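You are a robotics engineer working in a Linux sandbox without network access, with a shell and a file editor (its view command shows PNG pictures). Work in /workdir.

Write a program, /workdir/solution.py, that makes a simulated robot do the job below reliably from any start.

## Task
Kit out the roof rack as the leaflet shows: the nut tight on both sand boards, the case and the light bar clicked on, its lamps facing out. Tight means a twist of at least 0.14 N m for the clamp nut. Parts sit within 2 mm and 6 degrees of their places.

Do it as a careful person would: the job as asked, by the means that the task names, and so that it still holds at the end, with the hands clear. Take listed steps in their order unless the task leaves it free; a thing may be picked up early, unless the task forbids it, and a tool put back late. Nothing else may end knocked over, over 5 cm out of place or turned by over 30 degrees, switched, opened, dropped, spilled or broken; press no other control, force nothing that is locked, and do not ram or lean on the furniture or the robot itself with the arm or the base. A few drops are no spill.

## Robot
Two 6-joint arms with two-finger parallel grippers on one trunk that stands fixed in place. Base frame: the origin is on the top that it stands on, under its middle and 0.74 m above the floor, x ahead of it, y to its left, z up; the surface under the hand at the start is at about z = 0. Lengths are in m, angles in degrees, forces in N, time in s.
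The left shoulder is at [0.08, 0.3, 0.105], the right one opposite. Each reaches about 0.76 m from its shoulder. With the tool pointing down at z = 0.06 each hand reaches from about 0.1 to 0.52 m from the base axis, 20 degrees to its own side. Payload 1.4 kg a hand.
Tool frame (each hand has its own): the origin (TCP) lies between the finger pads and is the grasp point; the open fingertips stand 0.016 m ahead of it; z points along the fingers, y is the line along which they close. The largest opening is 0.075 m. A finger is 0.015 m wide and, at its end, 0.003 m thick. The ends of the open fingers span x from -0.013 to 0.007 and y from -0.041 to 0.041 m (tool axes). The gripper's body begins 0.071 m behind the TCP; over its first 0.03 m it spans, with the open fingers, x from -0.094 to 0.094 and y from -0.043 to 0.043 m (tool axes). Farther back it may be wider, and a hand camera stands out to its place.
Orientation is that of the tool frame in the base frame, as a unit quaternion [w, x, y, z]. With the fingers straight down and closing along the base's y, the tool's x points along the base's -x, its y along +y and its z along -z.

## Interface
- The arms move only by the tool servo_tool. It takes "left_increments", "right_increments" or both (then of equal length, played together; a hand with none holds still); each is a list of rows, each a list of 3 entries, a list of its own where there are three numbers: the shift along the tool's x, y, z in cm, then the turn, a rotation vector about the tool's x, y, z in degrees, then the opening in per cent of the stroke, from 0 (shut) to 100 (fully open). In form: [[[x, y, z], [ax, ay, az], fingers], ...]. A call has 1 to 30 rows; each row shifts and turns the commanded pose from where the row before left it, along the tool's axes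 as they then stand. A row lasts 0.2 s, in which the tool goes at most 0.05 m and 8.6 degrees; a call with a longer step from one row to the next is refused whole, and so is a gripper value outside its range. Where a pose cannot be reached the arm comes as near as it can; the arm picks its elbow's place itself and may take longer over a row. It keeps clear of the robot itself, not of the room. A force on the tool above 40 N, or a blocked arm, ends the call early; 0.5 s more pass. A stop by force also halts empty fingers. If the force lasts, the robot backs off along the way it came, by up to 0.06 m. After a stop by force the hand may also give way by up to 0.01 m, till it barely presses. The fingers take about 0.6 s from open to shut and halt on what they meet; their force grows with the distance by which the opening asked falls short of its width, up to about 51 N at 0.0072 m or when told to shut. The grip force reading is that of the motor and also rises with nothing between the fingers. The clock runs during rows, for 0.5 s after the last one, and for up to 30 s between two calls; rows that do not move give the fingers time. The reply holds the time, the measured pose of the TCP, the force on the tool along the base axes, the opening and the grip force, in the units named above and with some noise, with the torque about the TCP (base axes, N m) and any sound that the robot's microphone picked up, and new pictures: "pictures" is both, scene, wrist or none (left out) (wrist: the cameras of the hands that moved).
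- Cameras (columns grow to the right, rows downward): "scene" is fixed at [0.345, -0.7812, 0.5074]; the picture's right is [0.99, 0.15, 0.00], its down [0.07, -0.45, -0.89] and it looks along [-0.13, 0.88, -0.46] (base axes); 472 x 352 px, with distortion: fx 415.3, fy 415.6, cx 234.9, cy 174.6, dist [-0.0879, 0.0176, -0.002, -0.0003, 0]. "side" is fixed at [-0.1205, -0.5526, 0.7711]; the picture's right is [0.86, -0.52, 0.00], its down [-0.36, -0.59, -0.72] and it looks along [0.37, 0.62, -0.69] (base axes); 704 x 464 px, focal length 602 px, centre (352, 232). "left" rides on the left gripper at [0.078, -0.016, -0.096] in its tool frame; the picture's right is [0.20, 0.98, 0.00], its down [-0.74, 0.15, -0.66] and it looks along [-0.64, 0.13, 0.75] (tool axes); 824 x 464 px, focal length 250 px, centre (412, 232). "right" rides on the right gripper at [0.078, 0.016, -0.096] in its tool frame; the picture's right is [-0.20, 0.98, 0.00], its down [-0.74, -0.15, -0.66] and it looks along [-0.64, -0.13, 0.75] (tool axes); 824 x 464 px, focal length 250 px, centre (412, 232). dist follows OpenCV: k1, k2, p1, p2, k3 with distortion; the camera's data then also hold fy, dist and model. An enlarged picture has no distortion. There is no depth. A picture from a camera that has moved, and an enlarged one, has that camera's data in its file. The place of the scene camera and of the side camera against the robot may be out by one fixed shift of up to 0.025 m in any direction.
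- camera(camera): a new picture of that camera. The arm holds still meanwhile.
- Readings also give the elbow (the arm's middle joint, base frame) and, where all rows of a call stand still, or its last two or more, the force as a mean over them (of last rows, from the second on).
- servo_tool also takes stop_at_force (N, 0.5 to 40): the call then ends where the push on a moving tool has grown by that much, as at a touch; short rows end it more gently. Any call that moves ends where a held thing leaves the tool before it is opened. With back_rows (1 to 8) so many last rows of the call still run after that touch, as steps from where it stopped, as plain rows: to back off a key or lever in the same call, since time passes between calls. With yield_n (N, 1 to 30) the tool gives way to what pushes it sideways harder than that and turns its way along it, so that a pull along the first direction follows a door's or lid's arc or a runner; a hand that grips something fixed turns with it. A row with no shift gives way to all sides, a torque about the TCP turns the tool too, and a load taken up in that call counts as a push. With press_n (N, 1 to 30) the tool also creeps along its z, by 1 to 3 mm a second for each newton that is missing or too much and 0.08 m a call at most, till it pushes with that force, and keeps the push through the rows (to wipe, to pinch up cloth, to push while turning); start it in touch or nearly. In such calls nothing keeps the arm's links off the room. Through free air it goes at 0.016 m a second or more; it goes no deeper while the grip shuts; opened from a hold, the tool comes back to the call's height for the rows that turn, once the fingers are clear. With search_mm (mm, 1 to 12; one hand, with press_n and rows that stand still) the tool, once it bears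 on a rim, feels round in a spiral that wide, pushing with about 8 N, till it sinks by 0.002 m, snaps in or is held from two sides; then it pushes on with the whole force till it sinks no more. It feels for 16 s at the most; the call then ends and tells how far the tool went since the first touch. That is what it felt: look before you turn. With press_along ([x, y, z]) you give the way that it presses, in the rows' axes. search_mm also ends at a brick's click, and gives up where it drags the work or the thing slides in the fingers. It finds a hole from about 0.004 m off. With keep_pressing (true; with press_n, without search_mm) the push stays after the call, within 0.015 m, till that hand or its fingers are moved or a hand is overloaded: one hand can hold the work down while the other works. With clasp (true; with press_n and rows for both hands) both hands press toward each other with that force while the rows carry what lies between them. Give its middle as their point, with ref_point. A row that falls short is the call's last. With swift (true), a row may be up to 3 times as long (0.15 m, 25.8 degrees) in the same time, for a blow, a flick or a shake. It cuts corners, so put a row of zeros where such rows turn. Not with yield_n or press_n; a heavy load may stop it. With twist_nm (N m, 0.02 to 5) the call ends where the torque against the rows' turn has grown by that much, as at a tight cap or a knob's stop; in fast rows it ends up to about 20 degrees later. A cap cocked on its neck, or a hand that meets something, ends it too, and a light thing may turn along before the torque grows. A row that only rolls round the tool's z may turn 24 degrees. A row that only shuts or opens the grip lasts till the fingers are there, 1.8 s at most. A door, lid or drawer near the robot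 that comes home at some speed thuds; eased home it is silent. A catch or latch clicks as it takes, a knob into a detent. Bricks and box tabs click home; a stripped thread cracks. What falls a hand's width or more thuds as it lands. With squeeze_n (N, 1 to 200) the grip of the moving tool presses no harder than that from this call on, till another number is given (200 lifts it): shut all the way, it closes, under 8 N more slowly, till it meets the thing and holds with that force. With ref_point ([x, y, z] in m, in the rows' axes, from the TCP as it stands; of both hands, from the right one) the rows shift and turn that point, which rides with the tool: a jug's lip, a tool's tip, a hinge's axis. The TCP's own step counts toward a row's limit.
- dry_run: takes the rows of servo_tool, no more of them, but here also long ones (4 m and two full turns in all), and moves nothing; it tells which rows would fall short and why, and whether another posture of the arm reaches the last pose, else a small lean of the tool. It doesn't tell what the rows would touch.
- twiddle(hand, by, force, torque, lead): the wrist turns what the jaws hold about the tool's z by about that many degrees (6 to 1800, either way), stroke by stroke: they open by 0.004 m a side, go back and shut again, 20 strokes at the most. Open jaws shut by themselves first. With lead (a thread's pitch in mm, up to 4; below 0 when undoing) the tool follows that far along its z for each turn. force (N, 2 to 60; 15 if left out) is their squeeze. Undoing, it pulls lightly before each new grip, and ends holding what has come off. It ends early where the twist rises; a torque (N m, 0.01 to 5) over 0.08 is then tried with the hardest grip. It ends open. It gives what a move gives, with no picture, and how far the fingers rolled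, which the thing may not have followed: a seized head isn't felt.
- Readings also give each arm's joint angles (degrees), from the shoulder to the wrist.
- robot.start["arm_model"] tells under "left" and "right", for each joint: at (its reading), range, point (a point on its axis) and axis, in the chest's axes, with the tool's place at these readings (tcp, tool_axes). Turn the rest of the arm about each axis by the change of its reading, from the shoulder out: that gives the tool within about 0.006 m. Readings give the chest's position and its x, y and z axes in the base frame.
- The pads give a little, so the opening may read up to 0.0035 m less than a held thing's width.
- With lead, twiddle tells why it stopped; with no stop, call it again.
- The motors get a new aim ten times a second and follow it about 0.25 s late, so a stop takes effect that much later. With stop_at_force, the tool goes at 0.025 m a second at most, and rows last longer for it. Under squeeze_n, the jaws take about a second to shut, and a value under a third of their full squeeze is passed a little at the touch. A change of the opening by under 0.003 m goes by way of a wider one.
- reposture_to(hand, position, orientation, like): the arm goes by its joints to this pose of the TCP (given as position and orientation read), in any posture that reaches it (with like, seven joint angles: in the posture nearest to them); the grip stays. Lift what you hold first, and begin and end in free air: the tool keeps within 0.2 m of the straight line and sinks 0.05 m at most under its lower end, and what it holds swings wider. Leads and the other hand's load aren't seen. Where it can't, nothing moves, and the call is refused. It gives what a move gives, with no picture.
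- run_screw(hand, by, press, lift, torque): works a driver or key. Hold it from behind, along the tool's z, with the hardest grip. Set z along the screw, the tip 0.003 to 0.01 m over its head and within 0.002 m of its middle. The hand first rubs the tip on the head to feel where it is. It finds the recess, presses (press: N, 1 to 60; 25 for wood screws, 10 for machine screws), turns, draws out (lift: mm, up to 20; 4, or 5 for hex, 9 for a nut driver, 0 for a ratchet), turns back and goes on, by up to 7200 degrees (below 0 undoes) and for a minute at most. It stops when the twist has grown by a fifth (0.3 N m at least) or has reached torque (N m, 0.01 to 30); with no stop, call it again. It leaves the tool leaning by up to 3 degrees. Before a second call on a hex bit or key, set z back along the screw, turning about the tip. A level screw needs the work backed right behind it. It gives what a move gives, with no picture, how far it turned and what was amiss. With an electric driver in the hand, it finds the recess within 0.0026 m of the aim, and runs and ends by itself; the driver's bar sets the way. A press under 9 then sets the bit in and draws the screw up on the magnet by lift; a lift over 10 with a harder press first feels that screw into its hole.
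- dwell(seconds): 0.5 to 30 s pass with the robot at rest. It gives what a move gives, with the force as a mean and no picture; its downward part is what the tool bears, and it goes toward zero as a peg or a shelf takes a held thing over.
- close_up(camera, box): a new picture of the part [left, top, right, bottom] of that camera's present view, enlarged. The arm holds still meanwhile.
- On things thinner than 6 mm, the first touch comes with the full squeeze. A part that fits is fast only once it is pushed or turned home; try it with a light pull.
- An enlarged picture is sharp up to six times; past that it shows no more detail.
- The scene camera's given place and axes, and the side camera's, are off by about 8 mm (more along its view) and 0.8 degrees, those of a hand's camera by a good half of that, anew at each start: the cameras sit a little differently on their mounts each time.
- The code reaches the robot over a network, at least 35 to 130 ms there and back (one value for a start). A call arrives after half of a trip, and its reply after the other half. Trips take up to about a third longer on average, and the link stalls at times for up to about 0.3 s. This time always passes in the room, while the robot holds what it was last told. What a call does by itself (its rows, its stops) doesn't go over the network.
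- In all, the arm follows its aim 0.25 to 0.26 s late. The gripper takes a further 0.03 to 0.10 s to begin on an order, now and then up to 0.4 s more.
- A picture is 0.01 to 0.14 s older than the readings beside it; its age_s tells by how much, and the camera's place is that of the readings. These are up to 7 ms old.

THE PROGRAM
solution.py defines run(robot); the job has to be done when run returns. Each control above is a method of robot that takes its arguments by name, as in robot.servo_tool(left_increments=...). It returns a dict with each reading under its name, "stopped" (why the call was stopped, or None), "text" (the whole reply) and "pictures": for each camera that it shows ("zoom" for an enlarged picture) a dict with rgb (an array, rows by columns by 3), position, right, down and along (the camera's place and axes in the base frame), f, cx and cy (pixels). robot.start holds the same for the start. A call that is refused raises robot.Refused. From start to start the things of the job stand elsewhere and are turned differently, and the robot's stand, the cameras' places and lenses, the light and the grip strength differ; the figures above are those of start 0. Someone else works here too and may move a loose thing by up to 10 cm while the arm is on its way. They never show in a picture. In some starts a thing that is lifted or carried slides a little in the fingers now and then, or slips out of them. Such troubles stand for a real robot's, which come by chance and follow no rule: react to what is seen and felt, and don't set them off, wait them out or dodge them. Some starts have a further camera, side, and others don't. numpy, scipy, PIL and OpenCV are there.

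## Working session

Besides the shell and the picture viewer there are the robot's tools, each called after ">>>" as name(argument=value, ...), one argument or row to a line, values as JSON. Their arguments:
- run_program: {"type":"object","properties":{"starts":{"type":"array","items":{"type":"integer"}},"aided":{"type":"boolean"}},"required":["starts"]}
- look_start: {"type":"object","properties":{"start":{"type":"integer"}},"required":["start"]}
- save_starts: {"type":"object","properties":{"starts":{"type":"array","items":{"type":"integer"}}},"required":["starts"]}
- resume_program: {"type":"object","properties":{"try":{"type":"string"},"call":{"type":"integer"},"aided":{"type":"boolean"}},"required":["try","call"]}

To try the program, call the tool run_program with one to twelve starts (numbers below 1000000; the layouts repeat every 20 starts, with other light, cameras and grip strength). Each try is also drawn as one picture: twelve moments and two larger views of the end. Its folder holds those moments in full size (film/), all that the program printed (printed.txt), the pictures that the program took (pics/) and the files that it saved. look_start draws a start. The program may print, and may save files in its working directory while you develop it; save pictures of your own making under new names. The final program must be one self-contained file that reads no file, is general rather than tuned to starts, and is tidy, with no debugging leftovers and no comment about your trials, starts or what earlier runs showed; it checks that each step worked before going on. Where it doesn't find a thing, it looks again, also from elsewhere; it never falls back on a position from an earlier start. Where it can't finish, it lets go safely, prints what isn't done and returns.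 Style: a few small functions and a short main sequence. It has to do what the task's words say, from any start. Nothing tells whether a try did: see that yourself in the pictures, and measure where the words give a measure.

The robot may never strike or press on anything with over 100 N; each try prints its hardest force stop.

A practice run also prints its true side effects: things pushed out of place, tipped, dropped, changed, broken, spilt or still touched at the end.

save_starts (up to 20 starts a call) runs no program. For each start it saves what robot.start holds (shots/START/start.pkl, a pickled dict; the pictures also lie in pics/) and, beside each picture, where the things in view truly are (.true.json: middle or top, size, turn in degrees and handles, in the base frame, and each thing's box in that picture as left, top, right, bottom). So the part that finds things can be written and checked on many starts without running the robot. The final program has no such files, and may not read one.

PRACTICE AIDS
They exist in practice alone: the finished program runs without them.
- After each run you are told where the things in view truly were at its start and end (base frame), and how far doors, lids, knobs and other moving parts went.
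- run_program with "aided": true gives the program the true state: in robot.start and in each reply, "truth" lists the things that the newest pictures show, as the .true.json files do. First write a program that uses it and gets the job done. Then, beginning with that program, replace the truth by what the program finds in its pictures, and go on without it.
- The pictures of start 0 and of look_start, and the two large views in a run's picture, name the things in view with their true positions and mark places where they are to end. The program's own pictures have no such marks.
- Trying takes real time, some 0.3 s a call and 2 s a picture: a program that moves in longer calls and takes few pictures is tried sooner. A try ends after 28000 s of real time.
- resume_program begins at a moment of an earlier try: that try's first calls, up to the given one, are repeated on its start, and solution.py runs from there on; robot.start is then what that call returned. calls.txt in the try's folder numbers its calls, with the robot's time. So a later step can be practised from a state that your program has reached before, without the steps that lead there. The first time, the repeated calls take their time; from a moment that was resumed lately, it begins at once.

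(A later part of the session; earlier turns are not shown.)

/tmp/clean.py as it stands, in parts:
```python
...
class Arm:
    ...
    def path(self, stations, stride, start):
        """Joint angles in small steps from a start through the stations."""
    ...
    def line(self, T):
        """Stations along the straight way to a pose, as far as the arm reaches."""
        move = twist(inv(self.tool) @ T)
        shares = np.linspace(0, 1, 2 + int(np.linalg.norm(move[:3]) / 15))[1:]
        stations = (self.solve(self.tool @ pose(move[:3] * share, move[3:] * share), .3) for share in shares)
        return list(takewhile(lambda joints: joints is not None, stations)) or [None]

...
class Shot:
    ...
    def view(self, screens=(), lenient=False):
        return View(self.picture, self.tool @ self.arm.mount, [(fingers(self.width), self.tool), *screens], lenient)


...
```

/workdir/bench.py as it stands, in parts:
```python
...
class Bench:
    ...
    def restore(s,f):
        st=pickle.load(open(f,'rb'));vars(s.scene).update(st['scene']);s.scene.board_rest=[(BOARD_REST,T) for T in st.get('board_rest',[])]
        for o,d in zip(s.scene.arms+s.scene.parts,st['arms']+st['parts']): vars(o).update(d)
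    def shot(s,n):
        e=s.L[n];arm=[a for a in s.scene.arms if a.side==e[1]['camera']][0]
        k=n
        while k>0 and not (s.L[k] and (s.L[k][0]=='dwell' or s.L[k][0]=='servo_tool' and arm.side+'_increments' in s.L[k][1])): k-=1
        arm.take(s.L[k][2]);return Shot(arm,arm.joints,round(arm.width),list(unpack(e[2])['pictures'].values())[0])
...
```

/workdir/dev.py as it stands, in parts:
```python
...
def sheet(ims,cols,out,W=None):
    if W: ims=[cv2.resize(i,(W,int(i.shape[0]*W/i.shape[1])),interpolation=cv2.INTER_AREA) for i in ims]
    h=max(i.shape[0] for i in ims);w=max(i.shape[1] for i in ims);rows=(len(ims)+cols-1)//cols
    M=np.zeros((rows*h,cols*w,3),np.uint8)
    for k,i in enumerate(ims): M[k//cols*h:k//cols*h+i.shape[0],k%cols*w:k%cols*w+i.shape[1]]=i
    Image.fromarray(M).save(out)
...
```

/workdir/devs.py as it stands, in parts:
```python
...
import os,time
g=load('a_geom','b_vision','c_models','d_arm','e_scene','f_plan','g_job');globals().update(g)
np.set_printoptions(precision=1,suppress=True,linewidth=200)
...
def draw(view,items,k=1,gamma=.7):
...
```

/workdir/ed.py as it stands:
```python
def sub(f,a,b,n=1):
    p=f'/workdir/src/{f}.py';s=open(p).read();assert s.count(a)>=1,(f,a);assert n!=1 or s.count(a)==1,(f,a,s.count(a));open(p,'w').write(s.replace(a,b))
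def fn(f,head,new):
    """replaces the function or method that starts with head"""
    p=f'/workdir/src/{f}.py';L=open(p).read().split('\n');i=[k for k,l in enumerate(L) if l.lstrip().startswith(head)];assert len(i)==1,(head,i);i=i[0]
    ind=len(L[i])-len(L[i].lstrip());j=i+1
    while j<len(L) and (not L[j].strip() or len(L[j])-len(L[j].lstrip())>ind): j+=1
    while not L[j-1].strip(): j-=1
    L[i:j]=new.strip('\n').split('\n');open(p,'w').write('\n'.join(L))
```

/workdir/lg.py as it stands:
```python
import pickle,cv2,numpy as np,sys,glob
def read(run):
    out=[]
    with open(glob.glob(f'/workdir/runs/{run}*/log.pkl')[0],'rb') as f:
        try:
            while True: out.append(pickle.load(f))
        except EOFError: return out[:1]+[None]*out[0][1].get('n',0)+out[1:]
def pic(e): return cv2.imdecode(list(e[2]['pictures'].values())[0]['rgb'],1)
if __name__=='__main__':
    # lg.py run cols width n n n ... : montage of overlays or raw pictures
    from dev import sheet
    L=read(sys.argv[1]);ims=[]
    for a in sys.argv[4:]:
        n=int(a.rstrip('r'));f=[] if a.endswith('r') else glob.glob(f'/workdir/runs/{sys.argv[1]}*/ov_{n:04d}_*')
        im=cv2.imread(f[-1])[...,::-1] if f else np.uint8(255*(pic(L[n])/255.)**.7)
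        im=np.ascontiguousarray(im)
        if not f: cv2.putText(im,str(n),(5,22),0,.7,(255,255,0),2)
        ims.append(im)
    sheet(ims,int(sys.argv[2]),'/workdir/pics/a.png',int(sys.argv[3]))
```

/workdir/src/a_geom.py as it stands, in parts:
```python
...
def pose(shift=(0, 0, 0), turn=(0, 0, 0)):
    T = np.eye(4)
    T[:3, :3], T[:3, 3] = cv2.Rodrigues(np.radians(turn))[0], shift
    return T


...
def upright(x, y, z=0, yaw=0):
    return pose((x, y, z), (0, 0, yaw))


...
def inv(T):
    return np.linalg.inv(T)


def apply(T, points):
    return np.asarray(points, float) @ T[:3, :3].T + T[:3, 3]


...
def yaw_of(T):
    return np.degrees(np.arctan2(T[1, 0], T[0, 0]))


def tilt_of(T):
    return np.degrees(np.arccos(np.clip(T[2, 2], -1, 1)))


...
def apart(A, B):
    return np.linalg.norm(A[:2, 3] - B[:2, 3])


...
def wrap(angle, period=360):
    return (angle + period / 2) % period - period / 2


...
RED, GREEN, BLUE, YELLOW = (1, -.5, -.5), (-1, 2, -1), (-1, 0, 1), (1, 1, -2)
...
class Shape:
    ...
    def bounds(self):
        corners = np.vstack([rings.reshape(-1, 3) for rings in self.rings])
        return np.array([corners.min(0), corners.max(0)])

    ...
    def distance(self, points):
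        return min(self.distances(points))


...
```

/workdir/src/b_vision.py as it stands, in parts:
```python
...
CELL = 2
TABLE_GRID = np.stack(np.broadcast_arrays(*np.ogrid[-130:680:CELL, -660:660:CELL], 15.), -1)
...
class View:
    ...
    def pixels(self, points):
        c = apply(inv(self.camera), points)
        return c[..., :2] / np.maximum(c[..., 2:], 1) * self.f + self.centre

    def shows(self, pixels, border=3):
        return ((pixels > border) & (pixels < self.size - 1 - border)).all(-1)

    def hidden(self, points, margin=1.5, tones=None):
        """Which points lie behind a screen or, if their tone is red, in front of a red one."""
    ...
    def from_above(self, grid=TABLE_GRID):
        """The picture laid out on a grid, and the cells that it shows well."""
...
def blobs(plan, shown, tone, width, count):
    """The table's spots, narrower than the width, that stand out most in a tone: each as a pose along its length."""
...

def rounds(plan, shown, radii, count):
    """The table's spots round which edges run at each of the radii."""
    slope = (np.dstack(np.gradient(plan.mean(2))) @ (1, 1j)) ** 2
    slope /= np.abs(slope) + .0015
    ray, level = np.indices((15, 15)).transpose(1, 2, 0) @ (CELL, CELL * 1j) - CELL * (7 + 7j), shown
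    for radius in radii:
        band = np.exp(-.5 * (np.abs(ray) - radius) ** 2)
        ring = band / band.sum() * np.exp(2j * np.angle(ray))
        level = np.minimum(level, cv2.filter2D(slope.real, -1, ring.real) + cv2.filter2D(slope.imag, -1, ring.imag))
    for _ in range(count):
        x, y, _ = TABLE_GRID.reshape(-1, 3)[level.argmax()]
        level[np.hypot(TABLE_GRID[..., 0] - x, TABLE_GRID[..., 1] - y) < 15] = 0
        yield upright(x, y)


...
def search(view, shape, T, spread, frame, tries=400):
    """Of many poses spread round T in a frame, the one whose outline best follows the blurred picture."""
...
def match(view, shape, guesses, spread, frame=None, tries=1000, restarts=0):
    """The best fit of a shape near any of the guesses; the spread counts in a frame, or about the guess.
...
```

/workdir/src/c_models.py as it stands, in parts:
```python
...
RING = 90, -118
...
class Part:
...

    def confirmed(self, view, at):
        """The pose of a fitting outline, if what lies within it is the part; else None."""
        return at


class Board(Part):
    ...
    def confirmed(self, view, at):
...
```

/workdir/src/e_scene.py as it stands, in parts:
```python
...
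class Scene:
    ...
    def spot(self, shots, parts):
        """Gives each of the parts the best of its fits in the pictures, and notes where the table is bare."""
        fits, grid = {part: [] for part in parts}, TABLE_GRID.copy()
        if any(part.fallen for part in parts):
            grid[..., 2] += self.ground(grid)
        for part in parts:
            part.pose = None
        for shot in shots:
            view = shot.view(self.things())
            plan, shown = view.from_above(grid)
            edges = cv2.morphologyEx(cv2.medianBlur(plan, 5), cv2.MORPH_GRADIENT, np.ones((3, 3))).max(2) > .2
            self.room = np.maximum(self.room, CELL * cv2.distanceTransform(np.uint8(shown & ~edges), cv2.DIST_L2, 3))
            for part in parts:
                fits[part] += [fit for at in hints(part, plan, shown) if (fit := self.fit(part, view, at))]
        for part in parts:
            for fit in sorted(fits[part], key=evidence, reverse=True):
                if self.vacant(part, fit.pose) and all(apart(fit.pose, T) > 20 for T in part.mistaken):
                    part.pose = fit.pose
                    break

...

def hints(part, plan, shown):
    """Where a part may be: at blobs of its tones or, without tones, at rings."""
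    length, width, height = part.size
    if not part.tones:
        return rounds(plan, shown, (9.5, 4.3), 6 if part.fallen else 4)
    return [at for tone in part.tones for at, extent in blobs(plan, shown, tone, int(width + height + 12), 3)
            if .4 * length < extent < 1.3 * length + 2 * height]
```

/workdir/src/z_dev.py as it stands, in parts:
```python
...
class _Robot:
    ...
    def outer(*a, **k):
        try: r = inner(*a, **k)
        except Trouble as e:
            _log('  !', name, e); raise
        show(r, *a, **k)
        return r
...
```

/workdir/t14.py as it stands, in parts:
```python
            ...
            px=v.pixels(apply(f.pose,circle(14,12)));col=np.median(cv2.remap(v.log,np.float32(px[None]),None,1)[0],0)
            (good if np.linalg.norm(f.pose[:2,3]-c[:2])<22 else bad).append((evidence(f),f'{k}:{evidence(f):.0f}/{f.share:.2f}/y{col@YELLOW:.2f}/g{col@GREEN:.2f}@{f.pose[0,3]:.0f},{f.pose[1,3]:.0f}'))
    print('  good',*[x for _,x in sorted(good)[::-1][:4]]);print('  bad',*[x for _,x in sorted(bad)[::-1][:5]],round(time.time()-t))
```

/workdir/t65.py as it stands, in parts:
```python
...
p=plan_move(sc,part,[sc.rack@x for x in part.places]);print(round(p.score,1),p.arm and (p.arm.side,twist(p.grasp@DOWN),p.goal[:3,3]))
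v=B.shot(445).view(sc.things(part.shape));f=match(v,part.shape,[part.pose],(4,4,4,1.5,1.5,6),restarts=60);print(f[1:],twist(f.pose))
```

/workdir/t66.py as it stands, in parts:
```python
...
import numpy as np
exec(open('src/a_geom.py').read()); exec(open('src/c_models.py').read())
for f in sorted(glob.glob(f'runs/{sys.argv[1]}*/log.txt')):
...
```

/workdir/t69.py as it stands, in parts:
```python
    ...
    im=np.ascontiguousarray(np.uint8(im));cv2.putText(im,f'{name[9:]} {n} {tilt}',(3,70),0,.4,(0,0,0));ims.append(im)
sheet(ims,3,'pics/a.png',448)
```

```bash
cd /workdir; python3 - <<'E'
from ed import *
fn('e_scene','def fit(','''
    def fit(self, part, view, at):
        """A part's fit near a hint, if it is a fair one. A fallen part may lean on something."""
        ground, length = self.ground(at[:3, 3]), part.size[0]
        yaws = range(0, 360 // len(part.turns), 180 if length > 100 else 45) if length > 25 or part.fallen else [0]
        guesses = [at @ upright(0, 0, ground * 1.1, yaw) @ rest for rest in part.rests for yaw in yaws]
        spread, restarts = ((7, 7, 5, 10, 10, 14), 40) if ground or part.fallen else ((7, 7, 2, 1, 1, 14), 0)
        fit = match(view, part.shape, guesses, spread, tries=300, restarts=restarts)
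        at = part.confirmed(view, fit.pose) if fit.share > .78 and fit.seen > .45 else None
        return None if at is None else fit._replace(pose=at)
''')
fn('e_scene','def vacant','''
    def vacant(self, part, at):
        """Whether nothing is at a pose that could be taken for the part: another part, or a piece of the rack."""
        ends = apply(at, part.shape.bounds.mean(0) + np.outer((-1, 0, 1), (max(part.size[0] / 2 - 16, 0), 0, 0)))
        others = [other for other in self.parts if other is not part and other.pose is not None]
        gaps = [max(other.shape.distance(apply(inv(other.pose), [end])) for end in ends) - (.5 if other.done else 10)
                for other in others]
        return (ends[1, 2] > self.ground(ends[1]) - 8 and min(gaps, default=1) > 0
                and (part.tones or apart(at, self.rack @ upright(*RING)) > 20))
''')
fn('e_scene','def bare_spots','''
    def bare_spots(self, part, rest, near):
        """Poses at which a part has room to rest, and to come down on its foot, the nearest first."""
        cells = TABLE_GRID[::18, ::18][self.room[::18, ::18] > 25]
        spots = [upright(x, y, 0, yaw) for x, y, _ in cells for yaw in range(0, 360, 60)
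                 if 150 < x < 480 and abs(y) < 560 and all(np.hypot(*arm.base - (x, y)) > 190 for arm in self.arms)]
        things = self.things(part.shape) + self.board_rest
        for spot in sorted(spots, key=lambda spot: apart(spot, near)):
            skin = apply(spot, np.vstack([part.shape.skin, apply(rest, part.shape.skin)]))
            room = self.room[tuple(((skin - TABLE_GRID[0, 0])[:, :2] // CELL).astype(int).T)].min()
            if room > 12 and all(shape.distance(apply(inv(T), skin)) > 15 for shape, T in things):
                yield spot @ rest
''')
E
cat > t72.py <<'E'
from bench import *
import re,os,sys
from multiprocessing import Pool
NM=dict(board='sand board', nut='clamp nut', bar='light bar')
def one(run):
    name=os.path.basename(run);B=None;out=[];snaps=sorted(int(re.search(r'snap_(\d+)',f)[1]) for f in glob.glob(run+'/snap_*.pkl'))
    for l in open(run+'/log.txt'):
        if m:=re.match(r'\[(\d+).*DROPPED (.*?) \[(.*)\]',l):
            n0=int(m[1]);snap=min([s for s in snaps if s>=n0],default=None)
            if snap is None: continue
            B=B or Bench(name,snap);got=0;res=[]
            for n in range(n0+1,min(n0+110,len(B.L))):
                e=B.L[n]
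                if e[0]=='servo_tool' and 'squeeze_n' in e[1]: break
                if e[0]!='camera': continue
                B.restore(f'{run}/snap_{snap}.pkl');sc=B.scene;part=[p for p in sc.parts if p.name==m[2]][0];part.mistaken=[]
                tr=[t for t in e[2].get('truth') or () if t['name']==NM[m[2].split()[-1]]]
                oth=[p for p in sc.parts[:2] if p is not part and p.pose is not None]
                if 'board' in m[2] and oth: tr=[t for t in tr if np.hypot(*(np.array(t['centre'][:2])*1000-oth[0].pose[:2,3]))>14]
                if not tr: continue
                t=tr[0];c=np.array(t['centre'])*1000;sh=B.shot(n);v=sh.view(sc.things(part.shape))
                ends=c+np.outer((-.4,0,.4),np.array([np.cos(np.radians(t['yaw'])),np.sin(np.radians(t['yaw'])),0])*part.size[0])+(0,0,6)
                if not v.shows(v.pixels(ends)).all() or sh.view().hidden(ends).sum()>1 or np.linalg.norm(c-v.camera[:3,3])>400: continue
                t0=time.time();sc.spot([sh],[part]);ok='-' if part.pose is None else 'ok' if np.hypot(*(apply(part.pose,part.shape.bounds.mean(0))-c)[:2])<16 else 'WRONG'
                res.append(f"{n}:{ok}"+('' if part.pose is None else f'({tilt_of(part.pose):.0f})'));got+=1
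                if got==5: break
            if res: out.append(f"{name[9:]} {n0} {c.round()} tilt {t.get('tilt')} "+' '.join(res))
    return out
if __name__=='__main__':
    with Pool(6) as p: R=sum(p.map(one,sorted(glob.glob(f'runs/{sys.argv[1]}*'))),[])
    s=' '.join(R);print('ok',s.count(':ok'),'none',s.count(':-'),'wrong',s.count('WRONG'))
    for r in R:
        if ':-' in r or 'WRONG' in r or len(sys.argv)>2: print(r)
E
nproc; time python3 t72.py 030
```

```text
2
ok 52 none 26 wrong 10
62 105 [260. 261.  17.] tilt 0 108:WRONG(5)
62 125 [260. 261.  17.] tilt 0 128:WRONG(5)
62 191 [260. 263.  17.] tilt 0 194:WRONG(2)
62 213 [241. 134.  33.] tilt 6 216:- 221:WRONG(7)
63 102 [281. 277.  21.] tilt 9 105:- 111:- 149:- 152:- 164:-
63 615 [321.  91.  35.] tilt 5 618:- 623:- 663:- 666:- 672:-
64 233 [288. 294.  30.] tilt 90 237:ok(89) 242:WRONG(88) 279:ok(88) 297:ok(90) 322:-
66 127 [322. 272.  17.] tilt 0 130:WRONG(2)
66 224 [329.  71.  32.] tilt 0 227:- 247:- 272:- 275:- 281:-
69 104 [310. 170.   8.] tilt 18 112:- 149:ok(16) 153:ok(5) 162:ok(14) 165:ok(20)
69 301 [330.  94.  32.] tilt 180 304:- 309:ok(173)
71 123 [341.  51.  27.] tilt 25 143:- 149:- 171:- 174:ok(25) 180:-
71 276 [332.  92.   8.] tilt 175 285:- 326:ok(10) 329:ok(172) 336:ok(8) 339:ok(176)
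71 391 [333.  82.   3.] tilt 0 399:- 440:WRONG(6) 443:ok(6) 450:ok(3) 453:ok(2)
75 103 [375.  80.   3.] tilt 180 107:- 119:ok(174) 124:ok(178) 129:ok(174) 134:ok(177)
77 199 [252. 272.  10.] tilt 27 203:WRONG(26) 208:WRONG(7)
77 248 [269. 260.   3.] tilt 0 251:WRONG(1)
real	1m18.688s
user	2m11.172s
sys	0m6.075s
```

```bash
cd /workdir; python3 - <<'E'
s=open('t72.py').read()
s=s.replace("tr=[t for t in tr if np.hypot(*(np.array(t['centre'][:2])*1000-oth[0].pose[:2,3]))>14]","tr=[t for t in tr if np.hypot(*(np.array(t['centre'][:2])*1000-oth[0].pose[:2,3]))>22 or abs(wrap(t['yaw']-yaw_of(oth[0].pose),180))>6]").replace('<16 else','<22 else').replace('Pool(6)','Pool(2)')
open('t72.py','w').write(s)
E
cat > t73.py <<'E'
from bench import *
import re,sys
ims=[]
for a in sys.argv[2:]:
    r,n=a.split(':');n=int(n);name=f'{sys.argv[1]}_start{r}';run='runs/'+name
    ev=[(int(m[1]),m[2]) for l in open(run+'/log.txt') if (m:=re.match(r'\[(\d+).*DROPPED (.*?) \[',l)) and int(m[1])<n][-1]
    snap=min(s for s in (int(re.search(r'snap_(\d+)',f)[1]) for f in glob.glob(run+'/snap_*.pkl')) if s>=ev[0])
    B=Bench(name,snap);sc=B.scene;part=[p for p in sc.parts if p.name==ev[1]][0];part.pose=None
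    sh=B.shot(n);v=sh.view(sc.things());grid=TABLE_GRID.copy();grid[...,2]+=sc.ground(grid);plan,shown=v.from_above(grid)
    g=sys.modules['devs'].g;fits=[];om=g['match']
    def mm(*a,**k):
        f=om(*a,**k);fits.append(f);return f
    g['match']=mm;H=hints(part,plan,shown);R=[sc.fit(part,v,at) for at in H];g['match']=om
    im=draw(v,[(part.shape,f.pose) for f in fits])
    for at in H:
        p=v.pixels(apply(at,[(-20,0,15+sc.ground(at[:3,3])),(20,0,15+sc.ground(at[:3,3]))])).astype(int);cv2.line(im,tuple(p[0]),tuple(p[1]),(0,255,255),2)
    cv2.putText(im,a,(5,22),0,.7,(255,255,0),2);ims.append(im)
    print(a,'blobs',[(at[:2,3].round().tolist(),round(e)) for t in part.tones for at,e in blobs(plan,shown,t,int(part.size[1]+part.size[2]+12),3)],[(round(f.share,2),round(f.seen,2)) for f in fits],[x is not None and bool(sc.vacant(part,x.pose)) for x in R])
sheet(ims,3,'pics/a.png',520)
E
python3 t73.py 030 62:216 63:105 63:111 63:618 66:227 66:247 69:304 71:143 71:149 71:285 71:399 75:107
```

```text
62:216 blobs [([374.0, 1.0], 10), ([251.0, 183.0], 36), ([263.0, 85.0], 34)] [] []
63:105 blobs [([331.0, 283.0], 32), ([213.0, 259.0], 8), ([230.0, 285.0], 31)] [] []
63:111 blobs [([331.0, 282.0], 22), ([225.0, 287.0], 32), ([266.0, 535.0], 10)] [] []
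63:618 blobs [([285.0, 116.0], 116), ([232.0, 138.0], 14), ([389.0, -169.0], 24)] [(np.float64(0.68), np.float64(1.0))] [False]
66:227 blobs [([337.0, 34.0], 55), ([287.0, -9.0], 32), ([320.0, -10.0], 26)] [(np.float64(0.63), np.float64(0.74))] [False]
66:247 blobs [([344.0, 90.0], 49), ([337.0, 39.0], 50), ([299.0, 82.0], 37)] [(np.float64(0.54), np.float64(0.91)), (np.float64(0.78), np.float64(0.77))] [False, False]
69:304 blobs [([322.0, 62.0], 42), ([302.0, 25.0], 16), ([270.0, 17.0], 40)] [] []
71:143 blobs [([348.0, 83.0], 58), ([351.0, 30.0], 77), ([372.0, 52.0], 14)] [(np.float64(0.41), np.float64(0.62)), (np.float64(0.49), np.float64(1.0))] [False, False]
71:149 blobs [([368.0, 19.0], 36), ([316.0, 89.0], 12), ([344.0, 28.0], 2)] [] []
71:285 blobs [([316.0, 88.0], 56), ([301.0, -4.0], 32), ([287.0, -55.0], 24)] [(np.float64(0.63), np.float64(0.73))] [False]
71:399 blobs [([300.0, -4.0], 30), ([309.0, 85.0], 44), ([287.0, -64.0], 18)] [] []
75:107 blobs [([434.0, 72.0], 30), ([527.0, 64.0], 14), ([504.0, 57.0], 190)] [] []
```

View /workdir/pics/a.png

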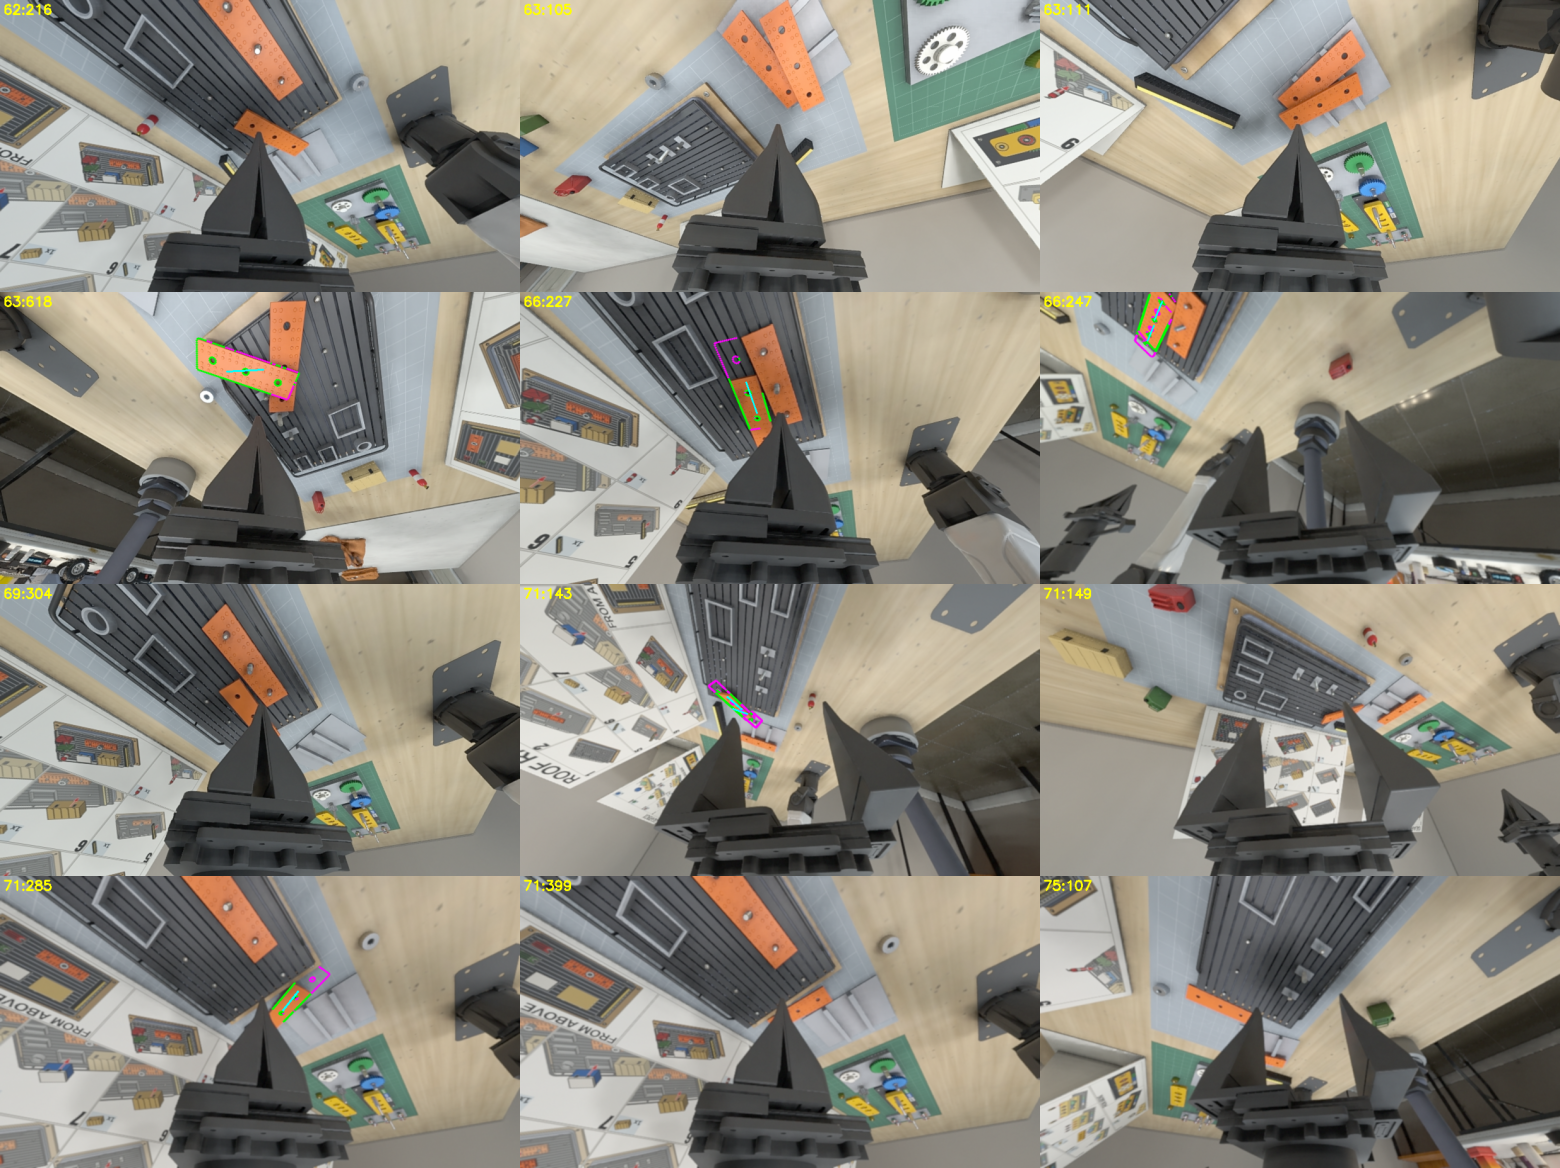

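```bash
cd /workdir; python3 - <<'E'
from ed import *
sub('b_vision','def rounds(','''def strips(votes, length, width, count):
    """The table's spots at which a rectangle covers the most votes: each as a pose along its length."""
    levels, cells = [], TABLE_GRID[:61, :61] - TABLE_GRID[30, 30]
    for yaw in range(0, 180, 10):
        inside = (np.abs(apply(upright(0, 0, 0, -yaw), cells)[..., :2]) < (length / 2, width / 2)).all(-1)
        levels.append(cv2.filter2D(np.float32(votes), -1, inside / inside.sum()))
    level, yaws = np.max(levels, 0), 10 * np.argmax(levels, 0)
    for _ in range(count):
        x, y, _ = TABLE_GRID.reshape(-1, 3)[level.argmax()]
        if level.max() > .25:
            yield upright(x, y, 0, yaws.flat[level.argmax()])
        level[np.hypot(TABLE_GRID[..., 0] - x, TABLE_GRID[..., 1] - y) < 25] = 0


def rounds(''')
s=open('src/e_scene.py').read();s=s[:s.index('\n\ndef hints')];open('src/e_scene.py','w').write(s.replace('hints(part, plan, shown)','part.hints(plan, shown)'))
sub('c_models','''    def confirmed(self, view, at):
        """The pose''','''    def hints(self, plan, shown):
        """Where it may be in a picture from above: at blobs of its tones."""
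        length, width, height = self.size
        return [at for tone in self.tones for at, extent in blobs(plan, shown, tone, int(width + height + 12), 3)
                if .4 * length < extent < 1.3 * length + 2 * height]

    def confirmed(self, view, at):
        """The pose''')
sub('c_models','''    def confirmed(self, view, at):
        if not self.fallen:''','''    def hints(self, plan, shown):
        orange = shown * np.sign(plan @ np.float32(RED) - .6)
        return [*super().hints(plan, shown), *(strips(orange, 112, 32, 3) if self.fallen else ())]

    def confirmed(self, view, at):
        if not self.fallen:''')
sub('c_models','''    def confirmed(self, view, at):
        return at if view.median''','''    def hints(self, plan, shown):
        return rounds(plan, shown, (9.5, 4.3), 6 if self.fallen else 4)

    def confirmed(self, view, at):
        return at if view.median''')
E
sed -i 's/H=hints(part,plan,shown)/H=list(part.hints(plan,shown))/' t73.py; time python3 t72.py 030
```

```text
ok 79 none 7 wrong 3
62 191 [260. 263.  17.] tilt 0 194:WRONG(2)
63 615 [321.  91.  35.] tilt 5 618:ok(5) 623:- 663:- 666:WRONG(10) 672:WRONG(8)
64 233 [288. 294.  30.] tilt 90 237:ok(89) 242:ok(88) 279:ok(88) 297:ok(90) 322:-
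69 104 [310. 170.   8.] tilt 18 112:- 149:ok(16) 153:ok(5) 162:ok(14) 165:ok(20)
69 301 [330.  94.  32.] tilt 180 304:- 309:ok(173)
71 123 [341.  51.  27.] tilt 25 143:- 149:- 171:ok(4) 174:ok(25) 180:ok(161)
real	2m56.194s
user	5m32.228s
sys	0m4.360s
```

```bash
cd /workdir; ls; wc -l src/*.py; cat build.sh
```

```text
__pycache__
ba0.py
bench.py
build.sh
cal9.pkl
cal_finger.py
cal_parts.py
cal_parts2.py
cal_rack.py
cal_rack2.py
calls.py
dev.py
devs.py
dry2.pkl
e1.py
e2.py
e3.py
e4.py
e5.py
ed.py
faces.pkl
kin.py
lg.py
lib0.py
mon.sh
mon.txt
mont.py
o1.txt
o2.txt
old
part.sh
pics
probe2.pkl
prof.py
rackcal.pkl
rackcal2.pkl
rackcal3.pkl
rackfits.pkl
replay.py
roomfit.pkl
runs
shots
show.sh
solution.py
src
start0
t1.py
t10.py
t11.py
t12.py
t13.py
t14.py
t15.py
t16.py
t17.py
t18.py
t19.py
t2.py
t20.py
t21.py
t22.py
t23.py
t24.py
t25.py
t26.py
t27.py
t28.py
t29.py
t3.py
t30.py
t31.py
t32.py
t33.py
t34.py
t35.py
t36.py
t37.py
t38.py
t39.py
t4.py
t40.py
t41.py
t42.py
t5.py
t50.py
t51.py
t52.py
t53.py
t54.py
t55.py
t56.py
t57.py
t58.py
t59.py
t6.py
t60.py
t61.py
t62.py
t63.py
t64.py
t65.py
t66.py
t67.py
t68.py
t69.py
t7.py
t70.py
t71.py
t72.py
t73.py
t8.py
t9.py
tab.py
x_click.py
x_drop.py
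x_far.py
x_few.py
x_hand.py
x_probe.py
x_survey.py
  198 src/a_geom.py
  227 src/b_vision.py
  219 src/c_models.py
  245 src/d_arm.py
  121 src/e_scene.py
  133 src/f_plan.py
  301 src/g_job.py
  152 src/z_dev.py
 1596 total
#!/bin/bash
# build.sh [dev [run snap [upto]]]: concatenates the sources into solution.py
cd /workdir; cat src/[a-h]_*.py > solution.py
if [ "$1" = dev ]; then cat src/z_dev.py >> solution.py
  [ -n "$2" ] && echo "_CFG.update(run='$(ls -d /workdir/runs/$2* | head -1)', snap=$3, upto=${4:-$3})" >> solution.py; fi
python3 -c "import ast;ast.parse(open('/workdir/solution.py').read())"; wc -l solution.py
```

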